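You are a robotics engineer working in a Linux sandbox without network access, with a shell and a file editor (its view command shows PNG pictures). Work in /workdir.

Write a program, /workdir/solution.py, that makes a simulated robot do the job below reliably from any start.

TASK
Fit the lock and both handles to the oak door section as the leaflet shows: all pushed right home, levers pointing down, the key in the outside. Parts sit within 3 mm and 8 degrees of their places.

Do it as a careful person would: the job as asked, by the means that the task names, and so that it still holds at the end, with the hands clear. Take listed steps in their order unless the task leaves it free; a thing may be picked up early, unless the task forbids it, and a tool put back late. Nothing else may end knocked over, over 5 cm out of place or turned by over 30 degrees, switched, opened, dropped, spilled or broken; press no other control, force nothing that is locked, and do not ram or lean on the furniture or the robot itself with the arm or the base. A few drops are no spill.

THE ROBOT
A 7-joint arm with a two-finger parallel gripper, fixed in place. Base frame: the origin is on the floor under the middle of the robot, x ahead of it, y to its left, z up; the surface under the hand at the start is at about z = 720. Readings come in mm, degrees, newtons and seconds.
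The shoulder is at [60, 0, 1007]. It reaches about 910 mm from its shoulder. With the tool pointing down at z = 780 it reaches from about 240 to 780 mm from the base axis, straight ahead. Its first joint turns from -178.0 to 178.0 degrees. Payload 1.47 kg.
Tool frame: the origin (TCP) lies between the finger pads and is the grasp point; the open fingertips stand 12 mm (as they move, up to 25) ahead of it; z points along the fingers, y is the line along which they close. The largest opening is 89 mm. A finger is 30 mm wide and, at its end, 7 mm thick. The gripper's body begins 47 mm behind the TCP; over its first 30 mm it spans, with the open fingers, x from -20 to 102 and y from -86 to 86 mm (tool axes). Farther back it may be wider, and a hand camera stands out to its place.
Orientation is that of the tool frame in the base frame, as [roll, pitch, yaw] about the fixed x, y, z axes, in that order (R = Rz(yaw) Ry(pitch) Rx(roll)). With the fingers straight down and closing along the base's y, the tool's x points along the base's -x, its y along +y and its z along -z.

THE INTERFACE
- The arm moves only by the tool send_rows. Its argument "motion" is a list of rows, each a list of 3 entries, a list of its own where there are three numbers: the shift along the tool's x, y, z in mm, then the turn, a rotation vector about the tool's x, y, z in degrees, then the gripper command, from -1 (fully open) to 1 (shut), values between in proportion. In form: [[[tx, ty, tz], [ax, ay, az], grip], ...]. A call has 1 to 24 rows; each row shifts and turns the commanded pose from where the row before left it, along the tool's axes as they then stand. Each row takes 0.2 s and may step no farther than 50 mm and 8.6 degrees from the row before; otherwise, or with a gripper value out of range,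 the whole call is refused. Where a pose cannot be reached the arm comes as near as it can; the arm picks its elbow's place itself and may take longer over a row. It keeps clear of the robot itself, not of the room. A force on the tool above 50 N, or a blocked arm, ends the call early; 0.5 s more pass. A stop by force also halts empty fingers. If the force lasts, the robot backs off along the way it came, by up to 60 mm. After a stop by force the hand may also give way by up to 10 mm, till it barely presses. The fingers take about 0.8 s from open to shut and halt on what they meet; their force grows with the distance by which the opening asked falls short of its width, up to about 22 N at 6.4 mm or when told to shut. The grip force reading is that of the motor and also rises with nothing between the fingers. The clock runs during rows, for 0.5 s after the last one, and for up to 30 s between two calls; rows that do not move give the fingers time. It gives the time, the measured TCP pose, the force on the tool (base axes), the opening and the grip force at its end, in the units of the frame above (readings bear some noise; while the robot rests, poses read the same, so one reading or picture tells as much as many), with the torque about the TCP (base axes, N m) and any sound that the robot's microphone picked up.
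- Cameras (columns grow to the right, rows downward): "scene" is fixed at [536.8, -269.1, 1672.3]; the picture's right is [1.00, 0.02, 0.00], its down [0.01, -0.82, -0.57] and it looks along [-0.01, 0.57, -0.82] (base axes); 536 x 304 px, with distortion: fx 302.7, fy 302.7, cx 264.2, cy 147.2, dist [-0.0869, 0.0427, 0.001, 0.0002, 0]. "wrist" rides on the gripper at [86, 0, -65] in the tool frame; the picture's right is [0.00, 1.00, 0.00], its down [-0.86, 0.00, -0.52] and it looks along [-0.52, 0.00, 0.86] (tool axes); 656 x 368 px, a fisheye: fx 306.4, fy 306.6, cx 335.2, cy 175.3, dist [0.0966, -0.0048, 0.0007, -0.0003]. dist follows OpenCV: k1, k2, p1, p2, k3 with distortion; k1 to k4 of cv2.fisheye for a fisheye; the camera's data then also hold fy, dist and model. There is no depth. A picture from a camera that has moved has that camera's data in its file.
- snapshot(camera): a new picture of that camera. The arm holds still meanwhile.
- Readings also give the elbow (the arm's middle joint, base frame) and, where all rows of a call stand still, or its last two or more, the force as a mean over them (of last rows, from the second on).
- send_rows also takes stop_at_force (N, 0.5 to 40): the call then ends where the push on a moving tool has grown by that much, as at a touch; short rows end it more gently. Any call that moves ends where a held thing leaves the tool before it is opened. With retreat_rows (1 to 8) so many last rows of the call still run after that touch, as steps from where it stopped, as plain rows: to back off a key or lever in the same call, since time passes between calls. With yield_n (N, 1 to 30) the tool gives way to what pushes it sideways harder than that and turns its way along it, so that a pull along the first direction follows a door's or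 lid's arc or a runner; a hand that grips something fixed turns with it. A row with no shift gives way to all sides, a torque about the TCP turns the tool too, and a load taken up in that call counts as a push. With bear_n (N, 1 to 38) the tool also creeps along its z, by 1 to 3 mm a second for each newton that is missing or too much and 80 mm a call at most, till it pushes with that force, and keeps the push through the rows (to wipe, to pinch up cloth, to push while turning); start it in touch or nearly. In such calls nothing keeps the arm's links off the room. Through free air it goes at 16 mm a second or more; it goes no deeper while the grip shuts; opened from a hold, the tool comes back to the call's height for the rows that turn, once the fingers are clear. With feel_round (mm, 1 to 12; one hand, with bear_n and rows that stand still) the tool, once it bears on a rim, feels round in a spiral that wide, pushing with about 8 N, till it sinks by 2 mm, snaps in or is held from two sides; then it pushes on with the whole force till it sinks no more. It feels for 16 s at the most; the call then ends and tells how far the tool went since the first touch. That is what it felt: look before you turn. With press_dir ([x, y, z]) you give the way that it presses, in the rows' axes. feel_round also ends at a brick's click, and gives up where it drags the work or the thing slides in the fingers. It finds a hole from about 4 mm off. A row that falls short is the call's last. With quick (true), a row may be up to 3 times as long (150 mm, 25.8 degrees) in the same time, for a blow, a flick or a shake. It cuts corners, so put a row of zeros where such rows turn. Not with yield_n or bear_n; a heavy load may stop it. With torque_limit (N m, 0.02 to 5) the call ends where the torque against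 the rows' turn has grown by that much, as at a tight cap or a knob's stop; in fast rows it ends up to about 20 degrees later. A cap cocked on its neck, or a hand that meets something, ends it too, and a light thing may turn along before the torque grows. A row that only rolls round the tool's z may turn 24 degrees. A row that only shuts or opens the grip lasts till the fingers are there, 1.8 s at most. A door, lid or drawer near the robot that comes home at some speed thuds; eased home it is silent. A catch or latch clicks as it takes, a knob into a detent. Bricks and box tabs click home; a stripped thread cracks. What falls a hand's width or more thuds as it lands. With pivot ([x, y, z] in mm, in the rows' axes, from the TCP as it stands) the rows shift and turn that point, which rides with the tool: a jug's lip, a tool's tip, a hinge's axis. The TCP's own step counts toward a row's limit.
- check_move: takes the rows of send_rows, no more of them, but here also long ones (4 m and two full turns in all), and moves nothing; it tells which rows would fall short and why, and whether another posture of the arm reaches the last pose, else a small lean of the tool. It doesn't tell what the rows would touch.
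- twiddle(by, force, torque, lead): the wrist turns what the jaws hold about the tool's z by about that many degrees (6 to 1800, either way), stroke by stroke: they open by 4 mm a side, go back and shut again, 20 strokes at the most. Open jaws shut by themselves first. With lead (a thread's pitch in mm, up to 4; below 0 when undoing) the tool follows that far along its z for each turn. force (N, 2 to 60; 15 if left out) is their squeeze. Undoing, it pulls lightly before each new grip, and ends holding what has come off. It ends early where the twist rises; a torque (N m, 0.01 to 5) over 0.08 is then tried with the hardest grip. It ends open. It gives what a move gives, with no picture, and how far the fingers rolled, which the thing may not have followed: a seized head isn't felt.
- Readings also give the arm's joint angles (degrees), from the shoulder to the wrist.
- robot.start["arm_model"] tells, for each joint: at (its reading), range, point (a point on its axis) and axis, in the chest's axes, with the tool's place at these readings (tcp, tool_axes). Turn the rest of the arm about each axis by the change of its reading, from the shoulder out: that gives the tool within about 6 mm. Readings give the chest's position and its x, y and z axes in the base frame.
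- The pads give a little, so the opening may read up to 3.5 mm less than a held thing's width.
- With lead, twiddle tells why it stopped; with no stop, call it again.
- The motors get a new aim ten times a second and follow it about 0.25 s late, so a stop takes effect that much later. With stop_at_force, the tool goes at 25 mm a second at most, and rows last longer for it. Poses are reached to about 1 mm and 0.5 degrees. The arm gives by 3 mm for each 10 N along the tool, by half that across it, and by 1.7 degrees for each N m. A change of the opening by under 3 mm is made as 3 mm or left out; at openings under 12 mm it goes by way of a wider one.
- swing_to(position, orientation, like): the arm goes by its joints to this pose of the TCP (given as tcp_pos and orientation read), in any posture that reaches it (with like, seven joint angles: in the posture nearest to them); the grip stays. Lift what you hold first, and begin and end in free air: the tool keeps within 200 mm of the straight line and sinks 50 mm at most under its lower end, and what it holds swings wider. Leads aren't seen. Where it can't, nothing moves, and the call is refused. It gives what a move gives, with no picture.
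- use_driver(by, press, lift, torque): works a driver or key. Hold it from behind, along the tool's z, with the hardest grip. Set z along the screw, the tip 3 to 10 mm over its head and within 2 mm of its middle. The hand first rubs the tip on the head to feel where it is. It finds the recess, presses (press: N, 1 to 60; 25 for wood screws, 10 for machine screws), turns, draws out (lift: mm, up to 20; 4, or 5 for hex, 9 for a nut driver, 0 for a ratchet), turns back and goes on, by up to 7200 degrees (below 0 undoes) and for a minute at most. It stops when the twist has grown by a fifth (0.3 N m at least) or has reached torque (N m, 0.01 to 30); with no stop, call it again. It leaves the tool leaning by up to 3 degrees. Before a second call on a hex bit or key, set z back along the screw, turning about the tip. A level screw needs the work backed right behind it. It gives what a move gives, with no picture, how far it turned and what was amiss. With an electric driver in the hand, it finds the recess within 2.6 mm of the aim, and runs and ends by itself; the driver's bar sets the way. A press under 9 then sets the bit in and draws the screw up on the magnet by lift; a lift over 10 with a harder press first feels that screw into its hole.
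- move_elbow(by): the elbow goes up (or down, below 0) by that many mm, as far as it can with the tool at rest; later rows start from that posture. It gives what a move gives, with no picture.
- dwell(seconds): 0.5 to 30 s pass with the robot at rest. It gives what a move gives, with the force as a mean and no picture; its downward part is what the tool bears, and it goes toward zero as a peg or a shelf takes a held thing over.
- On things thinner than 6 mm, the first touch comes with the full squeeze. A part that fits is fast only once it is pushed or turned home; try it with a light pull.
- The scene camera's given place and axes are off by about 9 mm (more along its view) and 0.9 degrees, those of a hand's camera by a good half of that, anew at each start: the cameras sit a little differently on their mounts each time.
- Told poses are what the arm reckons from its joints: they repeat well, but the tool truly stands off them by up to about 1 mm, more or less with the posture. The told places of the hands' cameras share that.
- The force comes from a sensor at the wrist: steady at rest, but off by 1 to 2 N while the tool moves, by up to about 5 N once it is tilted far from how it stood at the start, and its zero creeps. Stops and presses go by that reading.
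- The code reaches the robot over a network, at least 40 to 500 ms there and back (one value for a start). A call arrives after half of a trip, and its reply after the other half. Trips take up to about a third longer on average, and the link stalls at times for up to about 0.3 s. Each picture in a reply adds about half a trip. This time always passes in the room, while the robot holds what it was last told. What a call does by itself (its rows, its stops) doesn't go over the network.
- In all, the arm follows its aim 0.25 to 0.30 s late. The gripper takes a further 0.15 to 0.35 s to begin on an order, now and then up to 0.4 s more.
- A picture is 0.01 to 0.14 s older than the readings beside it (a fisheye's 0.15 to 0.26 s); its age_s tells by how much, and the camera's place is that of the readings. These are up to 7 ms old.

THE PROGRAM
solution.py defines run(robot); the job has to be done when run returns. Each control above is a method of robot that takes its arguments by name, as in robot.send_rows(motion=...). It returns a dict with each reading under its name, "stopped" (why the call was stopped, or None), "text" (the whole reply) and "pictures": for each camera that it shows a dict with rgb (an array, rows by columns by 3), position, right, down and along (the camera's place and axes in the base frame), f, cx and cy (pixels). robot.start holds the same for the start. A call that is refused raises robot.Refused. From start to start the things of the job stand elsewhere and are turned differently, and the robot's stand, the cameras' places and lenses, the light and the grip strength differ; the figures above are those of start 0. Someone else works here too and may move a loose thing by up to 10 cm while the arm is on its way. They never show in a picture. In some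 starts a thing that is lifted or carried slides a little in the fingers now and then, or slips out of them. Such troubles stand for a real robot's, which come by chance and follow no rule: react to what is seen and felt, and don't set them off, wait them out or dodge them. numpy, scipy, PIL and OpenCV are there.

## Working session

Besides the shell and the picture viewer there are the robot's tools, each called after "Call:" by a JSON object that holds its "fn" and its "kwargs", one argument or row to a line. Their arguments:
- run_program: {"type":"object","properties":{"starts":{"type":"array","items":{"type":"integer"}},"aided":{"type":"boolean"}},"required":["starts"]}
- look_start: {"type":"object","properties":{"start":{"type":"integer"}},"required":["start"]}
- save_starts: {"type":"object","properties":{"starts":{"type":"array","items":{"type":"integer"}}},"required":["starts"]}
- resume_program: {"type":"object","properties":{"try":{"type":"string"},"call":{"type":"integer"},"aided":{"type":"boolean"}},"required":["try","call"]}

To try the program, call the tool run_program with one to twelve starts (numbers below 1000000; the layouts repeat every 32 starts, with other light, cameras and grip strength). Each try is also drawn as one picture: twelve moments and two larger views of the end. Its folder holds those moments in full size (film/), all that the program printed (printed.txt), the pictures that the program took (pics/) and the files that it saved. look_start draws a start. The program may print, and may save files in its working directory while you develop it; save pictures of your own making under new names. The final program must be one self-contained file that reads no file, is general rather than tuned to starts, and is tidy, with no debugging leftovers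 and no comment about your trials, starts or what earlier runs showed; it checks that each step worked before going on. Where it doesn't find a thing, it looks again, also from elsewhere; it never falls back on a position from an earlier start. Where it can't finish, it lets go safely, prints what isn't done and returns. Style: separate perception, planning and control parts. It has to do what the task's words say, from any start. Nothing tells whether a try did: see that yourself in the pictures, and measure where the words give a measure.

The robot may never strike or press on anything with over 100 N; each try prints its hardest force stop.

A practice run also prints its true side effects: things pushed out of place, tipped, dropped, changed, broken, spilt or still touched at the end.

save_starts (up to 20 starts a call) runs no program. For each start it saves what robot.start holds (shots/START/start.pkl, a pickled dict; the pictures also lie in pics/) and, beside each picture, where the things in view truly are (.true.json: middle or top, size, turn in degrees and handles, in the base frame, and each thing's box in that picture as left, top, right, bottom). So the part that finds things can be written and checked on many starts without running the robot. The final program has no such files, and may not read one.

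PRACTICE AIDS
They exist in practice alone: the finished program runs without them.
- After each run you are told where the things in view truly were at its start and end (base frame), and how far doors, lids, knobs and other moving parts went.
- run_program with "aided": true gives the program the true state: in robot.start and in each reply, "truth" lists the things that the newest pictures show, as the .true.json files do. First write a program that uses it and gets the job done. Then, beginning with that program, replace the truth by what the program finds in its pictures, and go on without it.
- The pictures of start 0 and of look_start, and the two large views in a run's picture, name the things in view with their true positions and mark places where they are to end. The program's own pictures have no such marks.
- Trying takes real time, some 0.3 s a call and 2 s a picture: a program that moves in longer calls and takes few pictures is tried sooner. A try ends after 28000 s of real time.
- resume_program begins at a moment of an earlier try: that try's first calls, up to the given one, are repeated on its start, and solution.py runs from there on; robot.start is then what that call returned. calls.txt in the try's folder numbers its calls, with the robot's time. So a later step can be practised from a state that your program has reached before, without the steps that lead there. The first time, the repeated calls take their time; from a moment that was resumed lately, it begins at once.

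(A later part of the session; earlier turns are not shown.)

```bash
cd /workdir && cat src/scene.py
```

```text
# =============================================================================
# Perception: what stands where
# =============================================================================

BENCH_HEIGHT = 720.0                # roughly; the door's foot tells it better
SURE = 0.38                         # the least support with which a thing counts as seen
PLAIN = 0.5                         # with more, there is no need to look for a better pose
WEAK = 0.3                          # will do for a part for which there is nothing better
GONE = 0.28                         # with less, a thing is no longer there
FAINT = 0.25                        # likewise, of the support by its edges just where they should be
HOME_TOLERANCE = 1.5
MOST_SLACK = 2.1
SPINDLE_PLAY = 2.3                  # degrees, in the lock's hub
GAUGE_LENGTHS = 0, -3, 3, -7, 7, -12, 12, -20, 20
SEATED = (2, 2, 0.4, 3, 3, 4)        # how far a part in a holder may be from where the holder has it
BENCH_CELL = 10.0
BENCH_RADIUS = 600.0                # the parts lie this near the door
SLIPS = [(0, 0, 0), (0, 4, 0), (0, 9, 0), (4, 0, 0), (-4, 0, 0), (0, 0, 9), (0, 0, -9)]     # along, across, round
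LONGEST_SLIDE = 9.0, 14.0           # in the fingers, that pictures still follow
REACH = 930.0                       # nothing farther from the base axis can be picked up


def best_of(items):
    return max(items, key=lambda item: item.support, default=None)


class Scene:
    """The door, the bench top, the things that have been found, and those that were where they no longer are."""

    def __init__(self):
        self.door, self.items, self.bench, self.walls = None, [], np.zeros((0, 3)), []
        self.rim, self.lost, self.refuted = None, [], []

    def without(self, *items):
        return [item for item in self.items if item not in items]

    def of(self, *kinds):
        return [item for item in self.items if item.kind in kinds]

    @property
    def foot(self):
        """The door's frame, lowered to the bench."""
        return self.door.T @ shift(0, 0, -DOOR_HEIGHT)

    @property
    def height(self):
        return BENCH_HEIGHT if self.door is None else self.foot[2, 3]

    def fitted(self):
        return [item for item in self.items if item.home is not None]

    def inland(self, points):
        """How far the points lie within the bench's rim."""
        return -(points[..., :2] @ self.rim[:, :2].T + self.rim[:, 2]).max(-1)

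    def over_bench(self, item):
        return item.kind not in PARTS or self.inland(item.centre) > -item.shape.radius / 2

    def in_holder(self, part):
        return any(part.clearance(board, 0) < -2.5 for board in self.of(*BOARDS))

    def at_door(self, item):
        return item.clearance(self.door, 30) < 30

    def neighbours(self, part, gap):
        """The loose parts, out of their holders, that lie this near to the part; the nearest first."""
        loose = [other for other in self.without(part) if other.kind in PARTS and other.home is None and not self.in_holder(other)]
        return sorted((other for other in loose if part.clearance(other, gap) < gap), key=lambda other: part.clearance(other, gap))

    def lift_needed(self, part):
        """How far the part has to rise to be well clear of what it sits in."""
        least = 45 + max(0, self.height - apply(part.T, part.shape.outline)[:, 2].min())
        return next((rise for rise in (least, 75, 100) if all(Thing(part.shape, shift(0, 0, rise - 12) @ part.T).clearance(base, 0) > -2.5
                                                              for base in self.of(DOOR, *BOARDS))), least)

    def free_spots(self, part, count):
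        """Points of the bench, apart from each other, with the most room round them for the part."""
        points = self.bench[np.abs(np.linalg.norm(self.bench[:, :2], axis=1) - 550) < 190][::5]
        radius = np.linalg.norm(points[:, :2], axis=1)
        room = np.min([cdist(points[:, :2], apply(item.T, item.shape.outline[::3])[:, :2]).min(1) for item in self.without(part)], 0)
        bare = (cdist(points, self.bench) < part.shape.radius + 25).sum(1) * BENCH_CELL ** 2 / (np.pi * (part.shape.radius + 25) ** 2)
        worth = np.minimum(room, part.shape.radius + 70) + 200 * bare + 0.6 * np.minimum(self.inland(points), 140) - 0.25 * np.abs(radius - 520)
        spots = []
        for _ in range(count):
            spots.append(np.r_[points[np.argmax(worth), :2], self.height])
            worth[np.linalg.norm(points - spots[-1], axis=1) < 90] = -np.inf
        return spots

    def weigh(self, item, pictures, others, give=None):
        """Fit the item to the pictures that show it best, and note their support; give starts with the item's y, levelled."""
        large = item.shape.radius > 150
        views = best_pictures(item.centre[None], pictures, others, 8 if large else 5)[0]
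        if views:
            fit([item], views, others, give or ((20, 20, 6, 1, 1, 10) if large else (10, 10, 4, 8, 8, 12)),
                (12, 6, 3) if large else (8, 4, 2.5), frame(item.centre, item.T[:3, 1] + 1e-6 * X, Z))
        item.support = support(item, views, others) * min(1, 0.6 + 0.2 * len(views)) if views else 0.0
        return item

    def polish(self, item, pictures, others, give=None):
        """Weigh the item, and its look-alike poses too; it takes the best of them."""
        self.weigh(item, pictures, others, give)
        apart = [other for other in others if item.clearance(other, 0) > -4]
        for _ in range(3):
            least = 0 if self.sunk(item) else item.support + 0.01
            rivals = [self.weigh(Item(item.kind, item.T @ doubt), pictures, others, give) for doubt in item.kind.doubts]
            rival = best_of(rival for rival in rivals if rival.support > least and self.has_room(rival, apart))
            if rival is None:
                break
            item.T, item.support = rival.T, rival.support
        return item

    def worth(self, item):
        """The item's support, less for each failed move, and for each time that a close look has shown no such thing there."""
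        refutals = sum(other.kind is item.kind and np.linalg.norm(other.centre - item.centre) < 8 for other in self.refuted)
        return item.support - 0.12 * refutals - 0.05 * item.setbacks

    def seek(self, kind, spots, pictures, others, tumbled=False):
        """The best borne out thing of this kind near the spots that is clear of the others, or None."""
        for picture in pictures:
            picture.explain(others, self.of(DOOR, *BOARDS) if tumbled else ())
        poses = search(kind.shape, kind.tumbles if tumbled else kind.rests, spots, pictures, others, 40 * tumbled)
        guesses, found = filter(self.over_bench, (Item(kind, T) for T in poses)), []
        for _ in range(4 if kind in PARTS else 1):
            batch = [self.weigh(item, pictures, others) for item in itertools.islice(guesses, 24)]
            found = sorted(found + [item for item in batch if self.has_room(item, others)], key=self.worth, reverse=True)
            if found and self.worth(found[0]) > SURE + 0.05:
                break
        found = [self.polish(item, pictures, others) for item in found[:4] if self.worth(item) > self.worth(found[0]) - 0.1]
        return max((item for item in found if self.has_room(item, others)), key=self.worth, default=None)

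    def seek_part(self, kind, pictures, centre, radius, others, tumbled):
        """The best borne out part of this kind round the centre: at rest on the level, or else, if asked, in any attitude."""
        found = self.seek(kind, self.resting_spots(centre, radius), pictures, others)
        if tumbled and (found is None or self.worth(found) < PLAIN):
            rival = self.seek(kind, self.odd_spots(centre, radius, others), pictures, others, True)
            if rival is not None and self.worth(rival) > max(SURE, 0 if found is None else self.worth(found) + 0.05):
                return rival
        return found

    def settle(self, part):
        """Put a part that is seen to all but touch the bench right onto it."""
        gap = apply(part.T, part.shape.outline)[:, 2].min() - self.height
        if part.home is None and -5 < gap < 2:
            part.T = shift(0, 0, -gap) @ part.T

    def sunk(self, item):
        """Whether it is a part that would reach into the bench, or into the slab of a board or of the door."""
        if item.kind not in PARTS:
            return False
        points = apply(item.T, item.shape.outline)
        points = points[(np.linalg.norm(points - item.centre, axis=1) < 45) & (self.inland(points) > 0)]
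        over = [np.all(np.abs(apply(inv(base.T), points)[:, :2]) < base.shape.solids[0].corners.max(0)[:2] - 6, 1)
                for base in self.of(DOOR, *BOARDS)]
        return np.any(points[:, 2] < self.height + BOARD_THICKNESS * np.any(over, 0) - 5)

    def has_room(self, item, others):
        cores = apply(item.T, item.shape.spheres[:, :3])
        return not self.sunk(item) and all(item.clearance(other, 0) > -6 and (other.kind is not item.kind or other.distance(cores, 0) > -2)
                                           for other in others)

    def find_door(self, spots, pictures):
        door = self.seek(DOOR, spots, pictures, [])
        if door is not None and door.support > 0.25:
            self.door, self.items = door, [door]
        return self.door is not None

    def calibrate(self, pictures):
        """Fix the door's pose and the camera's place on the hand together."""
        for _ in range(2):
            self.polish(self.door, pictures, [])
            fit([self.door], pictures, [], (10, 10, 10, 1, 1, 5), (10, 6, 4, 2.5, 2), mount_give=(6, 6, 6, 1, 1, 1))
        self.door.support = support(self.door, pictures)

    def map_bench(self, pictures):
        """Find the points round the door where the pictures show bare bench top."""
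        steps = np.arange(-700, 701, BENCH_CELL)
        local = np.array([(a, b, 0) for a, b in itertools.product(steps, steps)])
        points = apply(self.foot, local)
        tones = np.array([np.where(picture.visible(points, self.items)[:, None],
                                   picture.sample(picture.project(points)[None])[0], np.nan) for picture in pictures])
        hues = np.dstack([np.log(tones[..., :1] + 15) / 15, tones[..., 1:] / (tones[..., :1] + 15)])
        usual = np.nanmedian(hues[:, self.door.shape.solids[0].distance(local - DOOR_HEIGHT * Z) < 60], (0, 1))
        votes = (np.abs(hues - usual).max(2) < 0.06).sum(0)
        bare = (votes > 0.6 * np.isfinite(tones[..., 0]).sum(0)).reshape(len(steps), -1).astype(np.uint8)
        bare = cv2.morphologyEx(bare, cv2.MORPH_OPEN, np.ones((3, 3)))
        patches = cv2.connectedComponents(cv2.dilate(bare, np.ones((5, 5))))[1] * bare
        self.bench = np.unique(np.r_[self.bench, points[patches.ravel() == np.bincount(patches[patches > 0]).argmax()]], axis=0)
        self.put_up_walls()

    def put_up_walls(self):
        """Note the bench's rim, and bar the room beside it, which hasn't been looked at."""
        self.rim, local = ConvexHull(self.bench[:, :2]).equations, apply(inv(self.foot), self.bench)
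        self.walls = [Thing(Shape().box(local[:, 0].min() + 100, 600, y, y + side * 60, 0, 600, edges=False), self.foot)
                      for side, y in ((-1, local[:, 1].min() - 80), (1, local[:, 1].max() + 80))]

    def resting_spots(self, centre, radius):
        """Spots round the centre, on the bench and on the boards, near which a part could lie."""
        spots = spots_round(np.r_[centre[:2], self.foot[2, 3]], radius)
        spots = spots[np.linalg.norm(spots[:, :2], axis=1) < REACH]
        on_bench = np.array([np.any(np.abs(self.bench - spot).max(1) < CELL) for spot in spots])
        on_board = np.array([any(board.distance(spot[None], CELL) < CELL / 2 for board in self.of(DOOR, *BOARDS)) for spot in spots])
        return np.r_[spots[on_bench], spots[on_board] + BOARD_THICKNESS * Z]

    def odd_spots(self, centre, radius, others):
        """Spots round the centre near which a part could lean on one of the others, or lie on top of it."""
        beside = [spot for spot in self.resting_spots(centre, radius) if any(other.distance(spot[None] + 5 * Z, 70) < 70 for other in others)]
        tops = np.concatenate([apply(thing.T, thing.shape.ledges) for thing in self.of(DOOR, *BOARDS)])
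        near = np.linalg.norm((tops - centre)[:, :2], axis=1) < radius
        return np.r_[np.reshape(beside, (-1, 3)), tops[near & (tops[:, 2] > self.height + 14)]]

    def to_beat(self, kind):
        """The worth of the least borne out among as many things of this kind as there should be; zero if there are too few."""
        worths = sorted((max(self.worth(item), 0.1) if item.home is None else 1.0 for item in self.of(kind)), reverse=True)
        return [*worths, 0, 0][max(1, len(kind.homes)) - 1]

    def lacks(self, kind):
        return self.to_beat(kind) == 0

    def unfitted(self, kind):
        """How many homes of this kind are still empty."""
        return len(kind.homes) - sum(item.kind is kind for item in self.fitted())

    def missing(self):
        return [kind for kind in BOARDS + LEAFLETS + PARTS if self.to_beat(kind) < GONE]

    def keep(self, item, least=SURE):
        if item is not None and self.worth(item) > least:
            self.items.append(item)
        return item in self.items

    def forget(self, item):
        self.items.remove(item)
        self.lost.append(item)

    def find_missing(self, pictures, centre, radius, tumbled=False):
        """Search these pictures for boards, leaflets, parts in their holders, loose parts, and better rivals to doubtful ones."""
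        spots = spots_round(np.r_[centre[:2], self.height], radius + 100)
        for kinds, least in ((BOARDS, SURE), (LEAFLETS, PLAIN)):
            while self.keep(best_of(filter(None, (self.seek(kind, spots, pictures, self.items) for kind in filter(self.lacks, kinds)))), least):
                pass
        if not len(self.bench):
            self.map_bench(pictures)
        for board, kind in ((board, kind) for board in self.of(*BOARDS) for kind in board.kind.holders if self.to_beat(kind) < PLAIN):
            self.find_in_holder(board, kind, pictures, self.to_beat(kind))
        for kind in PARTS:
            while self.lacks(kind) and self.keep(self.seek_part(kind, pictures, centre, radius, self.items, tumbled), WEAK):
                pass
        for kind in PARTS:
            while 0 < (bar := self.to_beat(kind)) < PLAIN and self.keep(
                    self.seek_part(kind, pictures, centre, radius, self.items, tumbled and bar < GONE), max(SURE, bar + 0.02)):
                pass

    def find_in_holder(self, board, kind, pictures, least):
        """Whether the pictures show a part in the board's holder for this kind that wasn't known to be there."""
        held = [self.weigh(Item(kind, board.T @ T), pictures, self.items, SEATED) for T in board.kind.holders[kind]]
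        best = self.polish(best_of(held), pictures, self.items, SEATED)
        return self.has_room(best, self.without(board)) and self.keep(best, max(SURE, least))

    def find_hanging(self, part, pictures):
        """See whether a part that was lost on its way into the door has stayed in it; the lock may have stuck aslant."""
        found = []
        if part.home is not None and self.lacks(part.kind):
            self.gauge(part, pictures)
            part.support = support(part, pictures, self.items)
            found.append(part)
        for tilt, rise in itertools.product((-36, -24, -12, 12, 24, 36), (0, 15, 30)) if part.kind is LOCK and self.lacks(LOCK) else ():
            stuck = Item(LOCK, self.door.T @ shift(0, 0, rise + 1.4 * abs(tilt) - 37) @ turn(Y, tilt) @ shift(0, 0, 37))
            fit([stuck], pictures, self.items, (8, 1, 8, 1, 6, 1), (16, 8, 4, 2.5), stuck.T)
            stuck.support = support(stuck, pictures, self.items) - 0.05
            found.append(stuck)
        self.keep(best_of(found), SURE if part.kind.through else PLAIN - 0.05)

    def reconsider(self, part, pictures):
        """Give a part that is in doubt a pose that the pictures bear out clearly better; whether it is of its kind at all."""
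        others = self.without(part)
        if part.setbacks or part.support < SURE + 0.05:
            rival = self.seek_part(part.kind, pictures, part.centre, CELL, others, True)
            if rival is not None and rival.support > part.support + 0.06:
                part.T, part.support = rival.T, rival.support
        if part.kind in LOOK_ALIKES:
            kind, step = LOOK_ALIKES[part.kind]
            pegged = self.pegs_up(part, pictures)
            rival = pegged or self.polish(Item(kind, part.T @ step), pictures, others)
            if rival.kind is part.kind:
                part.T = rival.T
            elif (pegged or rival.support > part.support + 0.06) and self.unfitted(kind):
                self.items = [*others, rival]
        return part in self.items

    def pegs_up(self, disc, pictures):
        """The rose that a lying disc has to be if the pictures show pegs on its upper face; else None."""
        others, middle = self.without(disc), disc.T @ shift(0, -4.9 * (disc.kind is ROSE), 0)
        faces = [middle @ turn(Z, 180 * (middle[2, 1] < 0)) @ shift(0, 4.9, 0) @ turn(Y, roll) for roll in range(0, 180, 6)]
        supports = [edge_support(Thing(PEGS, T), pictures, others) for T in faces] if abs(middle[2, 1]) > 0.6 else [0]
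        if max(supports) < FAINT:
            return None
        return self.weigh(Item(ROSE, faces[np.argmax(supports)]), pictures, others, (0.5, 0.5, 0.5, 1, 1, 4))

    def shows(self, item, pictures, share):
        """In how many of the pictures this share of the item is in view."""
        points, count = apply(item.T, item.shape.points), 0
        for picture in pictures:
            front = points[~item.hides(picture.eye, points)]
            near = np.linalg.norm(item.centre - picture.eye) < 550
            count += near and picture.visible(front, self.without(item)).mean() > share
        return count

    def refit(self, item, pictures):
        """Fit a loose thing anew; a part is taken to rest level unless the pictures clearly say otherwise."""
        kind, others = item.kind, self.without(item)
        if kind not in PARTS:
            return self.polish(item, pictures, others, (4, 4, 1.5, 0.3, 0.3, 2))
        free = self.polish(Item(kind, item.T), pictures, others, (4, 4, 3, 6, 6, 6))
        flat = best_of(self.polish(Item(kind, T), pictures, others, (4, 4, 1, 6 if kind.wheel and abs(T[2, 1]) < 0.1 else 0.1, 0.1, 6))
                       for T in kind.levelled(item.T) + kind.levelled(free.T))
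        best = flat if flat is not None and flat.support > free.support - 0.05 else free
        item.T, item.support = best.T, best.support
        self.settle(item)
        return item

    def review(self, pictures, centre, radius):
        """Fit the loose things near the centre to new pictures, and forget those that are gone."""
        for item in self.of(*BOARDS, *LEAFLETS) + self.of(*PARTS):
            near = item.home is None and item.distance(centre[None], radius) < radius
            views = best_pictures(item.centre[None], pictures, self.without(item), 8)[0] if near else []
            before = Item(item.kind, item.T)
            if self.shows(item, views, 0.6 if item.kind in PARTS else 0.4) >= 2 and self.refit(item, views).support < GONE:
                self.forget(item)
                self.refuted.append(before)

    def confirm(self, part, picture):
        """Fit a part that is about to be taken to a close picture; whether it is still there."""
        seen = Item(part.kind, part.T)
        fit([seen], [picture], self.without(part), (0.7, 0.7, 0.3, 0.2, 0.2, 0.4), (8, 4, 2.5))
        there = edge_support(seen, [picture], self.without(part)) > FAINT
        part.T = seen.T if there else part.T
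        return there

    def register(self, picture, base):
        """Correct the picture's tool pose by the door or a board in it, and return that pose."""
        if base is not None:
            items = [base, *self.fitted()] if base is self.door else [base]
            body = [Thing(item.shape, item.T) for item in items]
            give = (0.8, 0.8, 0.8, 0.12, 0.12, 0.12) if base is self.door else (1.5, 1.5, 0.8, 0.15, 0.15, 0.4)
            fit(body, [picture], self.without(*items), give, (6, 3, 2), shift(picture.tool[:3, 3]))
            picture.move_to(base.T @ inv(body[0].T) @ picture.tool)
        return picture.tool

    def homes(self, kind):
        """The kind's homes in the door's frame. A spindle that bears just one lever tips within its play."""
        levers, hub = [item.home for item in self.fitted() if item.kind is LEVER], SPINDLE.homes[0]
        tilt = SPINDLE_PLAY * (levers.count(0) - levers.count(1)) * (kind in (SPINDLE, LEVER))
        return [hub @ turn(X, tilt) @ inv(hub) @ home for home in kind.homes]

    def home_of(self, part):
        return self.door.T @ self.homes(part.kind)[part.home]

    def target(self, part, site, picture):
        """The part's pose at the site, moved sideways along with what it goes on or into, as the picture shows that."""
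        for anchor in self.of(part.kind.anchor) if site.home is not None else ():
            end = anchor.shape.outline[:, 1].max() * -np.sign(site.way @ anchor.T[:3, 1]) * Y
            seen, sideways = Thing(anchor.shape, anchor.T), self.door.T[:3, 0]
            give = (0.2, 0.5, 0.1, 1.0, 0.1, 1.0) if anchor.kind is SPINDLE else (0.3, 0.5, 0.1, 0.1, 0.1, 0.1)
            fit([seen], [picture], self.without(anchor), give, (4, 2), anchor.T)
            offset = apply(seen.T, end) - apply(self.home_of(anchor), end)
            return shift((offset @ sideways) * sideways + (part.kind is KEY) * (offset @ site.way) * site.way) @ site.T
        return site.T

    def place(self, part, site, short):
        """Note that the part stands so far short of the site. Once all of a kind are fitted, any more were seen amiss."""
        part.home = site.home
        part.T = shift(-short * site.way) @ (site.T if site.home is None else self.home_of(part))
        if not self.unfitted(part.kind):
            self.items = [item for item in self.items if item.kind is not part.kind or item.home is not None]

    def sides_of(self, way):
        """The door's sides, -1 outside and 1 inside, that show a part which went in this way."""
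        return (1,) if way @ self.door.T[:3, 1] < -0.5 else (-1,)

    def way_home(self, part):
        """The direction from a part in the door towards its home."""
        axis = self.home_of(part)[:3, :3] @ part.kind.entry
        return -axis if part.kind.through and (self.home_of(part) - part.T)[:3, 3] @ axis < 0 else axis

    def shortfall(self, part):
        return (self.home_of(part) - part.T)[:3, 3] @ self.way_home(part)

    def slack(self, part):
        """How far from home the part is best left: two levers that move as one with the spindle share a small gap."""
        shares = [self.shortfall(lever) / 2 for lever in self.fitted() if lever.kind is part.kind is LEVER]
        return sum(shares) if len(shares) == 2 and 0.6 < sum(shares) < MOST_SLACK else 0.0

    def gauge(self, part, pictures):
        """See how far a part in the door stands from its home."""
        home, others, entry = self.home_of(part), self.without(part), part.kind.entry
        rivals = [Item(part.kind, part.T)] + [Item(part.kind, home @ shift(length * entry)) for length in GAUGE_LENGTHS]
        swing = (2, 1.5, 1) if part.kind is LEVER else (0.3, 0.3, 0.3)
        for rival in rivals:
            fit([rival], pictures, others, np.r_[0.3 + 2.5 * np.abs(entry), swing], (6, 3, 2), rival.T)
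            rival.support = edge_support(rival, pictures, others) + 0.02 * (rival is rivals[0])
        best = best_of(rivals)
        part.T, part.support = home @ shift((apply(inv(home), best.T[:3, 3]) @ entry) * entry), best.support

    def inspect(self, pictures):
        """Gauge the parts in the door that the pictures show, and forget those that have come off; those that aren't home."""
        for picture in pictures:
            self.register(picture, self.door)
        gauged = []
        for part in self.fitted():
            if self.shows(part, pictures, 0.04 if part.kind.through else 0.15):
                self.gauge(part, pictures)
                if part.support < FAINT and part.kind not in (LOCK, CYLINDER, SPINDLE) and self.shows(part, pictures, 0.3):
                    self.forget(part)
                else:
                    gauged.append(part)
        return [part for part in gauged if self.shortfall(part) > max(HOME_TOLERANCE, self.slack(part) + 0.6)]


class Load:
    """A part between the pads. Its pose in the tool frame follows from where it lay and from the pictures since.

    A touch is the tool's pose when a point of the part met the door's top. After a long slide its pose is in doubt.
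    """

    def __init__(self, part, grip, tool):
        self.part, self.contact, self.exact = part, grip.contact, grip.exact
        self.held = self.guess = grip.contact.seated(inv(tool) @ part.T)
        self.views, self.touches, self.supports, self.in_doubt = [], [], [], False

    def fitted(self, T, slip, views, give, reaches):
        line = T[:3, :3] @ self.contact.line
        about = frame(apply(T, self.contact.point), line, np.cross(line, Y))
        item = Item(self.part.kind, about @ twist((slip[0], 0, slip[1], 0, slip[2], 0)) @ inv(about) @ T)
        fit([item], views, [], give, reaches, about)
        item.support = edge_support(item, views[-1:])
        return item

    def see(self, view):
        """Take in a new picture, given in the tool frame."""
        earlier, roll = self.views[-3:], 0.1 if self.contact.flat or self.part.kind is ROSE else 1.0
        seen = self.fitted(self.guess, SLIPS[0], [*earlier, view], (0.5, 0.2, 0.3, roll, 0.3, 0.2), (5, 3, 2))
        self.views = [*earlier, view]
        if earlier:
            slid = best_of(self.fitted(seen.T, slip, [view], (3, 0.2, 3, 4 * roll, 6, 0.2), (12, 6, 3, 2)) for slip in SLIPS)
            gain, loss = slid.support - seen.support, edge_support(seen, earlier) - edge_support(slid, earlier)
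            if gain >= 0.04 and gain + loss >= 0.16:
                slide = gap_between(*(item.T @ shift(self.contact.point) for item in (seen, slid)))
                self.in_doubt |= bool(np.any(np.greater(slide, LONGEST_SLIDE)))
                seen, self.guess, self.views, self.touches = slid, slid.T, [view], []
        self.held = seen.T
        self.supports.append(seen.support)
        self.in_doubt |= seen.support < 0.48 * np.mean(self.supports[:2])
```

```bash
cd /workdir && W=260 ./lg 049_start12 810 1500 | cut -c1-260 | head -120; cat src/kinds.py | head -90
```

```text
[818]  inspect 4 keyhol0 0.21 -11.0(0.2) cylind0 0.52 11.4(11.3) key0 0.61 0.8(0.5) keyhol1 0.60 -12.3(-11.9) lock0 0.63 0.1(0.3) lever1 0.51 -0.7(0.9) lever0 0.56 -1.4(-0.2) rose0 0.59 0.8(0.3) rose1 0.61 0.3(0.1) PROUD ['cylinder', 'keyhole plate'] LOST ['ke
[818]  push cylinder 10
[824]   press 10 moved [  0.2 -20.7   0.8] left [-0.   0.7 -0.9]
[834]  inspect 4 cylind0 0.40 -1.1(-1.4) key0 0.53 -11.9(-11.5) keyhol1 0.52 0.1(0.1) lock0 0.62 0.1(0.3) lever1 0.49 -0.8(0.9) lever0 0.54 -1.5(-0.2) rose0 0.58 0.8(0.3) rose1 0.61 0.3(0.1) PROUD ['key'] LOST [] 3s
[834]  push key 10
[841]   press 10 moved [ 0.3 19.4  0.4] left [-0.9  0.2 -0.1]
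[851]  inspect 4 cylind0 0.42 10.2(9.9) key0 0.59 0.0(0.5) keyhol1 0.62 -11.4(-11.2) lock0 0.61 0.1(0.3) lever1 0.48 -0.7(0.9) lever0 0.53 -1.5(-0.2) rose0 0.59 0.7(0.3) rose1 0.61 0.3(0.1) PROUD ['cylinder', 'keyhole plate'] LOST [] 2s
[851]  push cylinder 10
[856]   press 10 moved [  0.4 -18.1   0.2] left [-0.5 -0.  -0.4]
[866]  inspect 4 cylind0 0.42 -0.1(0.0) key0 0.52 -10.9(-10.8) keyhol1 0.51 -0.6(-1.3) lock0 0.61 0.1(0.3) lever1 0.51 -0.9(0.9) lever0 0.55 -1.6(-0.2) rose0 0.60 0.8(0.3) rose1 0.60 0.4(0.1) PROUD ['key'] LOST [] 2s
[866]  push key 10
[874]   press 10 moved [ 0.1 19.2  0.7] left [-0.5 -0.4 -0.2]
[884]  inspect 4 cylind0 0.43 10.2(11.3) key0 0.60 0.6(0.5) keyhol1 0.61 -11.9(-12.6) lock0 0.61 0.1(0.3) lever1 0.49 -0.8(0.9) lever0 0.55 -1.6(-0.2) rose0 0.60 0.8(0.3) rose1 0.59 0.3(0.1) PROUD ['cylinder', 'keyhole plate'] LOST [] 2s
[884]  push cylinder 16
[889]   press 16 moved [ -0.5 -18.5   0.8] left [ 0.4 -0.2 -0.4]
[899]  inspect 4 cylind0 0.41 -0.6(0.0) key0 0.53 -11.4(-10.8) keyhol1 0.51 -0.3(-0.6) lock0 0.62 0.1(0.3) lever1 0.50 -0.8(0.9) lever0 0.56 -1.8(-0.2) rose0 0.60 0.7(0.3) rose1 0.61 0.3(0.1) PROUD ['key'] LOST [] 2s
[899]  push key 16
[907]   press 16 moved [-0.4 19.4  0.2] left [-0.1 -0.4 -0.4]
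[917]  inspect 4 cylind0 0.51 11.1(11.3) key0 0.61 0.5(0.5) keyhol1 0.61 -12.0(-11.9) lock0 0.61 0.1(0.3) lever1 0.51 -0.8(0.9) lever0 0.54 -1.7(-0.2) rose0 0.60 0.9(0.3) rose1 0.61 0.4(0.1) PROUD ['cylinder', 'keyhole plate'] LOST [] 2s
[917]  push cylinder 25
[922]   press 25 moved [  0.6 -19.4  -1. ] left [-0.3 -0.3  0.4]
[932]  inspect 4 cylind0 0.39 0.0(0.0) key0 0.53 -10.7(-10.1) keyhol1 0.52 -0.9(-1.3) lock0 0.62 0.1(0.3) lever1 0.50 -0.8(0.9) lever0 0.54 -1.8(-0.2) rose0 0.60 0.8(0.3) rose1 0.61 0.5(0.1) PROUD ['key'] LOST [] 2s
[932]  push key 25
[939]   press 25 moved [ 0.4 18.5 -0.3] left [-0.2  0.3  0.2]
[949]  inspect 4 cylind0 0.45 9.8(9.9) key0 0.57 -0.5(-0.9) keyhol1 0.62 -10.8(-11.2) lock0 0.62 0.0(0.3) lever1 0.50 -0.8(0.9) lever0 0.55 -1.6(-0.2) rose0 0.59 0.7(0.3) rose1 0.63 0.5(0.1) PROUD ['cylinder', 'keyhole plate'] LOST [] 2s
[949] == search ['keyhole plate'] ['keyhole plate']
[964]  review 7 cylind 0.60 d0.9/0 leafle 0.69 d2.5/1 0s
[964]   hanging keyhole plate 0.15 False
[964]   tumbled keyhole plate 86 0.24 e298 21s
[964]  found  26s
[964]  inspect 4 cylind0 0.50 9.9(9.9) key0 0.58 -0.4(-0.9) keyhol1 0.64 -10.8(-11.2) lock0 0.62 0.1(0.3) lever1 0.49 -0.9(0.9) lever0 0.56 -1.6(-0.2) rose0 0.59 0.9(0.3) rose1 0.61 0.3(0.1) PROUD ['cylinder', 'keyhole plate'] LOST [] 2s
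[972]  inspect 4 cylind0 0.48 9.9(9.9) key0 0.57 -0.4(-0.9) keyhol1 0.63 -10.9(-11.2) lock0 0.62 -0.0(0.3) lever1 0.50 -0.9(0.9) lever0 0.56 -1.5(-0.2) rose0 0.60 0.9(0.3) rose1 0.60 0.3(0.1) PROUD ['cylinder', 'keyhole plate'] LOST [] 2s
[972]  push cylinder 10
[977]   press 10 moved [  0.3 -18.4   0.3] left [-0.5  0.2 -0.6]
[987]  inspect 4 cylind0 0.41 -0.7(-0.7) key0 0.51 -11.4(-10.8) keyhol1 0.51 0.0(0.1) lock0 0.62 0.0(0.3) lever1 0.50 -0.9(0.9) lever0 0.54 -1.7(-0.2) rose0 0.59 0.8(0.3) rose1 0.59 0.3(0.1) PROUD ['key'] LOST [] 2s
[987]  push key 10
[994]   press 10 moved [ 0.3 19.2 -0.6] left [-0.5  0.1  0.4]
[1004]  inspect 4 cylind0 0.44 10.1(10.6) key0 0.59 0.0(-0.2) keyhol1 0.61 -11.4(-11.2) lock0 0.62 0.1(0.3) lever1 0.50 -0.8(0.9) lever0 0.57 -1.7(-0.2) rose0 0.59 0.7(0.3) rose1 0.62 0.3(0.1) PROUD ['cylinder', 'keyhole plate'] LOST [] 2s
[1004]  push cylinder 10
[1009]   press 10 moved [  0.2 -18.7   0.6] left [-0.7  0.3 -0.2]
[1019]  inspect 4 cylind0 0.42 -0.5(0.0) key0 0.51 -11.3(-10.8) keyhol1 0.52 -0.2(-0.6) lock0 0.62 0.1(0.3) lever1 0.51 -0.8(0.9) lever0 0.55 -1.8(-0.2) rose0 0.58 0.7(0.3) rose1 0.61 0.3(0.1) PROUD ['key'] LOST [] 2s
[1019]  push key 10
[1026]   press 10 moved [ 0.1 19.   0.2] left [-0.4  0.4 -0.3]
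[1036]  inspect 4 cylind0 0.42 10.0(9.9) key0 0.59 -0.0(-0.2) keyhol1 0.61 -11.2(-11.2) lock0 0.61 -0.1(0.3) lever1 0.51 -0.5(0.9) lever0 0.55 -1.7(-0.2) rose0 0.60 0.7(0.3) rose1 0.61 0.3(0.1) PROUD ['cylinder', 'keyhole plate', 'lever'] LOST [] 2s
[1036]  push cylinder 16
[1041]   press 16 moved [  0.7 -17.9  -0.8] left [-0.8 -0.8  0.2]
[1051]  inspect 4 cylind0 0.40 0.1(0.0) key0 0.52 -10.5(-10.1) keyhol1 0.53 -1.1(-1.3) lock0 0.62 -0.0(0.3) lever1 0.50 -0.9(0.9) lever0 0.54 -1.7(-0.2) rose0 0.59 0.7(0.3) rose1 0.60 0.3(0.1) PROUD ['key'] LOST [] 2s
[1051]  push key 16
[1058]   press 16 moved [ 0.5 17.7  0.3] left [-0.2  0.3 -0. ]
[1068]  inspect 4 cylind0 0.46 9.9(9.9) key0 0.60 -0.2(-0.2) keyhol1 0.61 -11.1(-11.2) lock0 0.62 0.0(0.3) lever1 0.52 -0.9(0.9) lever0 0.53 -1.7(-0.2) rose0 0.60 0.9(0.3) rose1 0.61 0.4(0.1) PROUD ['cylinder', 'keyhole plate'] LOST [] 2s
[1068]  push cylinder 25
[1073]   press 25 moved [ -0.3 -18.2   0.7] left [-0.1 -0.1 -0.3]
[1083]  inspect 4 cylind0 0.41 -0.5(0.0) key0 0.52 -11.3(-10.8) keyhol1 0.52 -0.3(0.1) lock0 0.62 -0.0(0.3) lever1 0.49 -0.9(0.9) lever0 0.55 -1.7(-0.2) rose0 0.59 0.7(0.3) rose1 0.60 0.3(0.1) PROUD ['key'] LOST [] 2s
[1083]  push key 25
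[1091]   press 25 moved [-0.1 20.   1.2] left [ 0.3 -0.6 -0.6]
[1101]  inspect 4 cylind0 0.44 10.4(11.3) key0 0.61 0.7(0.5) keyhol1 0.61 -11.9(-11.9) lock0 0.62 0.0(0.3) lever1 0.49 -0.9(0.9) lever0 0.54 -1.9(-0.2) rose0 0.59 0.7(0.3) rose1 0.61 0.4(0.1) PROUD ['cylinder', 'keyhole plate'] LOST [] 2s
[1101] == search [] ['keyhole plate']
[1128]  review 12 cylind 0.60 d1.3/0 lock b 0.62 d0.5/0 leafle 0.55 d9.7/2 1s
[1128]   tumbled keyhole plate 218 0.48 e389 72s
[1128]  found keyhol 0.46 [163. 537.  24.] up[ 0.8 -0.   0.7] e549 89s
[1128]  inspect 4 cylind0 0.47 10.7(11.3) key0 0.61 0.7(0.5) keyhol1 0.63 -11.9(-11.9) lock0 0.62 0.0(0.3) lever1 0.49 -0.9(0.9) lever0 0.55 -1.7(-0.2) rose0 0.61 0.8(0.3) rose1 0.60 0.3(0.1) PROUD ['cylinder', 'keyhole plate'] LOST [] 2s
[1136]  inspect 4 cylind0 0.60 11.1(11.3) key0 0.62 0.7(0.5) keyhol1 0.64 -11.9(-11.9) lock0 0.63 0.0(0.3) lever1 0.50 -0.9(0.9) lever0 0.55 -1.7(-0.2) rose0 0.58 0.9(0.3) rose1 0.61 0.3(0.1) PROUD ['cylinder', 'keyhole plate'] LOST [] 2s
[1136]  push cylinder 10
[1142]   press 10 moved [ -0.1 -19.8   0.7] left [ 0.4  0.4 -0.6]
[1152]  inspect 4 cylind0 0.42 -0.9(-0.7) key0 0.51 -11.6(-11.5) keyhol1 0.53 0.1(0.1) lock0 0.61 0.0(0.3) lever1 0.49 -0.8(0.9) lever0 0.55 -1.8(-0.2) rose0 0.59 0.7(0.3) rose1 0.62 0.4(0.1) PROUD ['key'] LOST [] 2s
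[1152]  push key 10
[1159]   press 10 moved [-0.2 19.7  0.5] left [ 0.1 -0.2 -0.2]
[1169]  inspect 4 cylind0 0.44 10.6(11.3) key0 0.60 0.5(0.5) keyhol1 0.61 -11.6(-11.2) lock0 0.62 0.0(0.3) lever1 0.49 -1.0(0.9) lever0 0.56 -1.7(-0.2) rose0 0.62 0.7(0.3) rose1 0.63 0.4(0.1) PROUD ['cylinder', 'keyhole plate'] LOST [] 2s
[1169]  push cylinder 10
[1174]   press 10 moved [  1.2 -18.9   0.1] left [-0.6  0.3 -0.6]
[1184]  inspect 4 cylind0 0.42 -0.3(0.0) key0 0.51 -11.1(-10.8) keyhol1 0.53 -0.6(-0.6) lock0 0.62 0.0(0.3) lever1 0.52 -0.9(0.9) lever0 0.54 -1.7(-0.2) rose0 0.59 0.8(0.3) rose1 0.62 0.4(0.1) PROUD ['key'] LOST [] 2s
[1184]  push key 10
[1191]   press 10 moved [ 0.2 18.7  0.4] left [-0.3 -0.1 -0.4]
[1201]  inspect 4 cylind0 0.45 10.1(10.6) key0 0.59 0.1(0.5) keyhol1 0.62 -11.3(-11.2) lock0 0.61 0.1(0.3) lever1 0.49 -0.8(0.9) lever0 0.56 -1.8(-0.2) rose0 0.60 0.9(0.3) rose1 0.61 0.3(0.1) PROUD ['cylinder', 'keyhole plate'] LOST [] 2s
[1201]  push cylinder 16
[1206]   press 16 moved [  0.2 -17.9   0.5] left [-0.4 -0.3  0.1]
[1216]  inspect 4 cylind0 0.40 0.1(0.0) key0 0.52 -10.6(-10.1) keyhol1 0.51 -0.7(-1.3) lock0 0.61 0.1(0.3) lever1 0.50 -0.8(0.9) lever0 0.55 -1.8(-0.2) rose0 0.59 0.8(0.3) rose1 0.58 0.3(0.1) PROUD ['key'] LOST [] 2s
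[1216]  push key 16
[1223]   press 16 moved [-0.1 18.3  0.4] left [0.  0.3 0. ]
[1233]  inspect 4 cylind0 0.45 9.8(9.9) key0 0.59 -0.5(-0.9) keyhol1 0.63 -10.6(-11.2) lock0 0.62 0.0(0.3) lever1 0.49 -0.9(0.9) lever0 0.57 -1.8(-0.2) rose0 0.60 0.7(0.3) rose1 0.61 0.5(0.1) PROUD ['cylinder', 'keyhole plate'] LOST [] 2s
[1233]  push cylinder 25
[1238]   press 25 moved [  0.4 -18.2  -0. ] left [-0.  -0.4 -0.3]
[1248]  inspect 4 cylind0 0.39 0.1(0.0) key0 0.53 -10.6(-10.8) keyhol1 0.52 -0.9(-1.3) lock0 0.62 0.0(0.3) lever1 0.49 -1.1(0.9) lever0 0.55 -1.9(-0.2) rose0 0.60 0.8(0.3) rose1 0.61 0.4(0.1) PROUD ['key'] LOST [] 2s
[1248]  push key 25
[1255]   press 25 moved [-0.2 18.7  0.2] left [-0.2  0.3  0. ]
[1265]  inspect 4 cylind0 0.45 10.0(9.9) key0 0.59 -0.2(-0.2) keyhol1 0.61 -10.9(-11.2) lock0 0.62 0.0(0.3) lever1 0.48 -1.1(0.2) lever0 0.55 -1.9(-0.2) rose0 0.57 0.7(0.3) rose1 0.59 0.4(0.1) PROUD ['cylinder', 'keyhole plate'] LOST [] 2s
[1265] == keyhole plate at [163. 537.  24.] clock 2350 cpu 350 wall 3424
[1265]  review 0  0s
[1265]  plan NONE 0s
[1265]  clearing NONE 0s
[1265]  nudge keyhole plate [163. 537.  24.]
[1265]  clearing NONE 0s
[1265]  clearing NONE 0s
[1265]  clearing NONE 0s
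[1265]  clearing NONE 0s
[1265]  clearing NONE 0s
[1265]  clearing CLEAR c4.3 take 42/-136 1.2 0s
[1265]  clearing CLEAR c0.3 take 27/141 1.2 2s
[1265]  clearing NONE 0s
[1265]  clearing NONE 0s
[1265]  clearing CLEAR c0.3 take 27/143 1.0 0s
[1265]  clearing CLEAR c0.3 take 27/138 1.0 1s
[1265]  clearing NONE 0s
[1265]  clearing NONE 0s
[1265]  clearing NONE 1s
[1265]  clearing CLEAR c0.3 take 27/135 1.0 0s
[1265]  clearing CLEAR c3.9 take 38/-136 0.0 1s
[1265]  clearing NONE 0s
[1265]  clearing NONE 0s
[1265]  clearing NONE 0s
[1265]  clearing NONE 0s
[1265] SETBACK there is no way to get at the keyhole plate
[1265] == keyhole plate at [163. 537.  24.] clock 2350 cpu 364 wall 3438
[1265]  review 0  0s
[1265]   tumbled keyhole plate 3 None 0s
[1265]  plan NONE 0s
[1265]  clearing NONE 0s
[1265]  nudge keyhole plate [163. 537.  24.]
[1265]  clearing NONE 0s
[1265]  clearing NONE 0s
class Kind:
    """A kind of thing: its shape, how it may lie, and where it belongs in the door.

    twins are turns that leave the shape as it is, doubts are moves after which it looks much the same.
    A part goes in along entry, in its own frame, on or into its anchor; a through part may go either way.
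    A wheel can stand anywhere on its rim.
    """

    def __init__(self, name, shape, attitudes=(np.eye(4),), twins=(), doubts=(), homes=(), holders=None,
                 entry=Y, anchor=None, through=False, wheel=False):
        self.name, self.shape, self.attitudes, self.doubts, self.homes = name, shape, attitudes, doubts, homes
        self.twins, self.holders = [np.eye(4), *twins], holders or {}
        self.entry, self.anchor, self.through, self.wheel = entry, anchor, through, wheel

    @cached_property
    def rests(self):
        return resting(self.shape, self.attitudes, np.clip(600 / self.shape.radius, 5, 15))

    @cached_property
    def tumbles(self):
        """Poses in which the thing touches a level top in any attitude at all."""
        ups = [up for up in VIEW_DIRECTIONS if all(apply(twin, up) @ (3, 2, 9) <= up @ (3, 2, 9) + 1 for twin in self.twins)]
        return resting(self.shape, [inv(frame((0, 0, 0), X, up)) for up in ups], 15)

    def levelled(self, T):
        """The poses near T in which the thing rests as it does on a level top or in a holder."""
        ups = np.array([twin[:3, :3] @ attitude[2, :3] for attitude in (*self.attitudes, np.eye(4)) for twin in self.twins])
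        if self.wheel:
            ups = np.r_[ups[np.abs(ups[:, 1]) > 0.1], [unit(T[2, :3] * (1, 0, 1))]]
        swings = np.cross(np.unique(ups[ups @ T[2, :3] > 0.96].round(4), axis=0), T[2, :3])
        return [T @ shift(self.shape.centre) @ twist([0, 0, 0, *np.degrees(swing)]) @ shift(-self.shape.centre) for swing in swings]


def both_faces(home):
    """A home on the door's outside, and the one opposite."""
    return [home, shift(home[:3, 3] * (1, -1, 1)) @ turn(Z, 180)]


def either_way(axis, *lengths):
    return [shift(sign * length * axis) for length in lengths for sign in (-1, 1)]


def common_holders(row):
    """Poses, on a board, of parts in the holders that both boards have."""
    return {LEVER: [shift(-105, row, 115) @ turn(Z, a) @ shift(0, 46.6, 0) for a in range(0, 360, 15)],
            PLATE: [shift(20, row, 25.4) @ turn(Z, a) for a in (0, 180)],
            ROSE: [shift(110, row, 25.4) @ turn(Z, a) @ shift(0, 4.9, 0) for a in (0, 180)]}


LOCK = Kind("lock", lock_shape(), [np.eye(4), turn(X, 86.5), turn(X, -86.5)], doubts=[turn(Z, 180)], homes=[np.eye(4)], entry=-Z)
CYLINDER = Kind("cylinder", cylinder_shape(), [turn(Y, -8), turn(X, 90)], [turn(X, 180)], homes=[shift(-30, 0, -50)], through=True)
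SPINDLE = Kind("spindle", spindle_shape(), doubts=either_way(Y, 5), homes=[shift(36, 0, -50)], through=True,
               twins=[turn(Z, a) @ turn(Y, b) for a in (0, 180) for b in (0, 90, 180, 270)][1:])
PLATE = Kind("keyhole plate", plate_shape(), [turn(X, 90), *(turn(Y, a) for a in range(-90, 91, 45))], [turn(X, 180)],
             [turn(Y, a) for a in range(45, 360, 45)], [shift(-38, -27, -50), shift(-38, 27, -50) @ turn(X, 180)],
             anchor=CYLINDER, wheel=True)
ROSE = Kind("rose", rose_shape(), [turn(X, 90), turn(X, -60), *(turn(Y, a) for a in range(0, 180, 45))], [turn(Y, 180)],
            [*(shift(0, -9.8, 0) @ turn(Z, 180) @ turn(Y, a) for a in range(0, 180, 45)), *(turn(Y, a) for a in range(30, 180, 30))],
            both_faces(shift(36, -22, -50)), wheel=True)
PEGS = add_pegs(Shape(2.5))
LOOK_ALIKES = {PLATE: (ROSE, shift(0, 4.9, 0)), ROSE: (PLATE, shift(0, -4.9, 0))}
LEVER = Kind("lever", lever_shape(), [turn(Y, 90), turn(Y, -90)], homes=both_faces(shift(36, -32, -50)),
             doubts=[*either_way(Y, 7), *either_way(Z, 7, 15), *(shift(-46.6 * Y) @ turn(Z, a) @ shift(46.6 * Y) for a in range(45, 360, 45))],
             anchor=SPINDLE)
KEY = Kind("key", key_shape(), twins=[turn(Y, 180)], homes=[shift(-32, -33, -50)], anchor=CYLINDER)
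PARTS = LOCK, LEVER, CYLINDER, SPINDLE, KEY, PLATE, ROSE       # the easiest to tell apart come first

DOOR = Kind("door", door_shape(), doubts=[turn(Z, 180), *either_way(X, 12, 24)])
BOARDS = (Kind("lock board", lock_board_shape(), doubts=[turn(Z, 180)],
               holders={**common_holders(-45), LOCK: [shift(30, 50, 74) @ turn(Z, a) for a in (0, 180)]}),
          Kind("cylinder board", cylinder_board_shape(), doubts=[turn(Z, 180)],
               holders={**common_holders(45), CYLINDER: [shift(48.1, -40, 22.8)], SPINDLE: [shift(115, -30, 18.4)],
                        KEY: [shift(-35, -26.7, 18.6)]}))
LEAFLETS = tuple(Kind("leaflet", leaflet_shape(*size), doubts=either_way(Y, 12, 25)) for size in ((235, 236), (193, 265)))


class Item(Thing):
    """A thing of a known kind: how well pictures bear it out, its home once it is fitted, and the grips and moves that failed on it."""

    def __init__(self, kind, T):
        super().__init__(kind.shape, T)
        self.kind, self.support, self.home, self.failed, self.setbacks = kind, 0.0, None, [], 0
```

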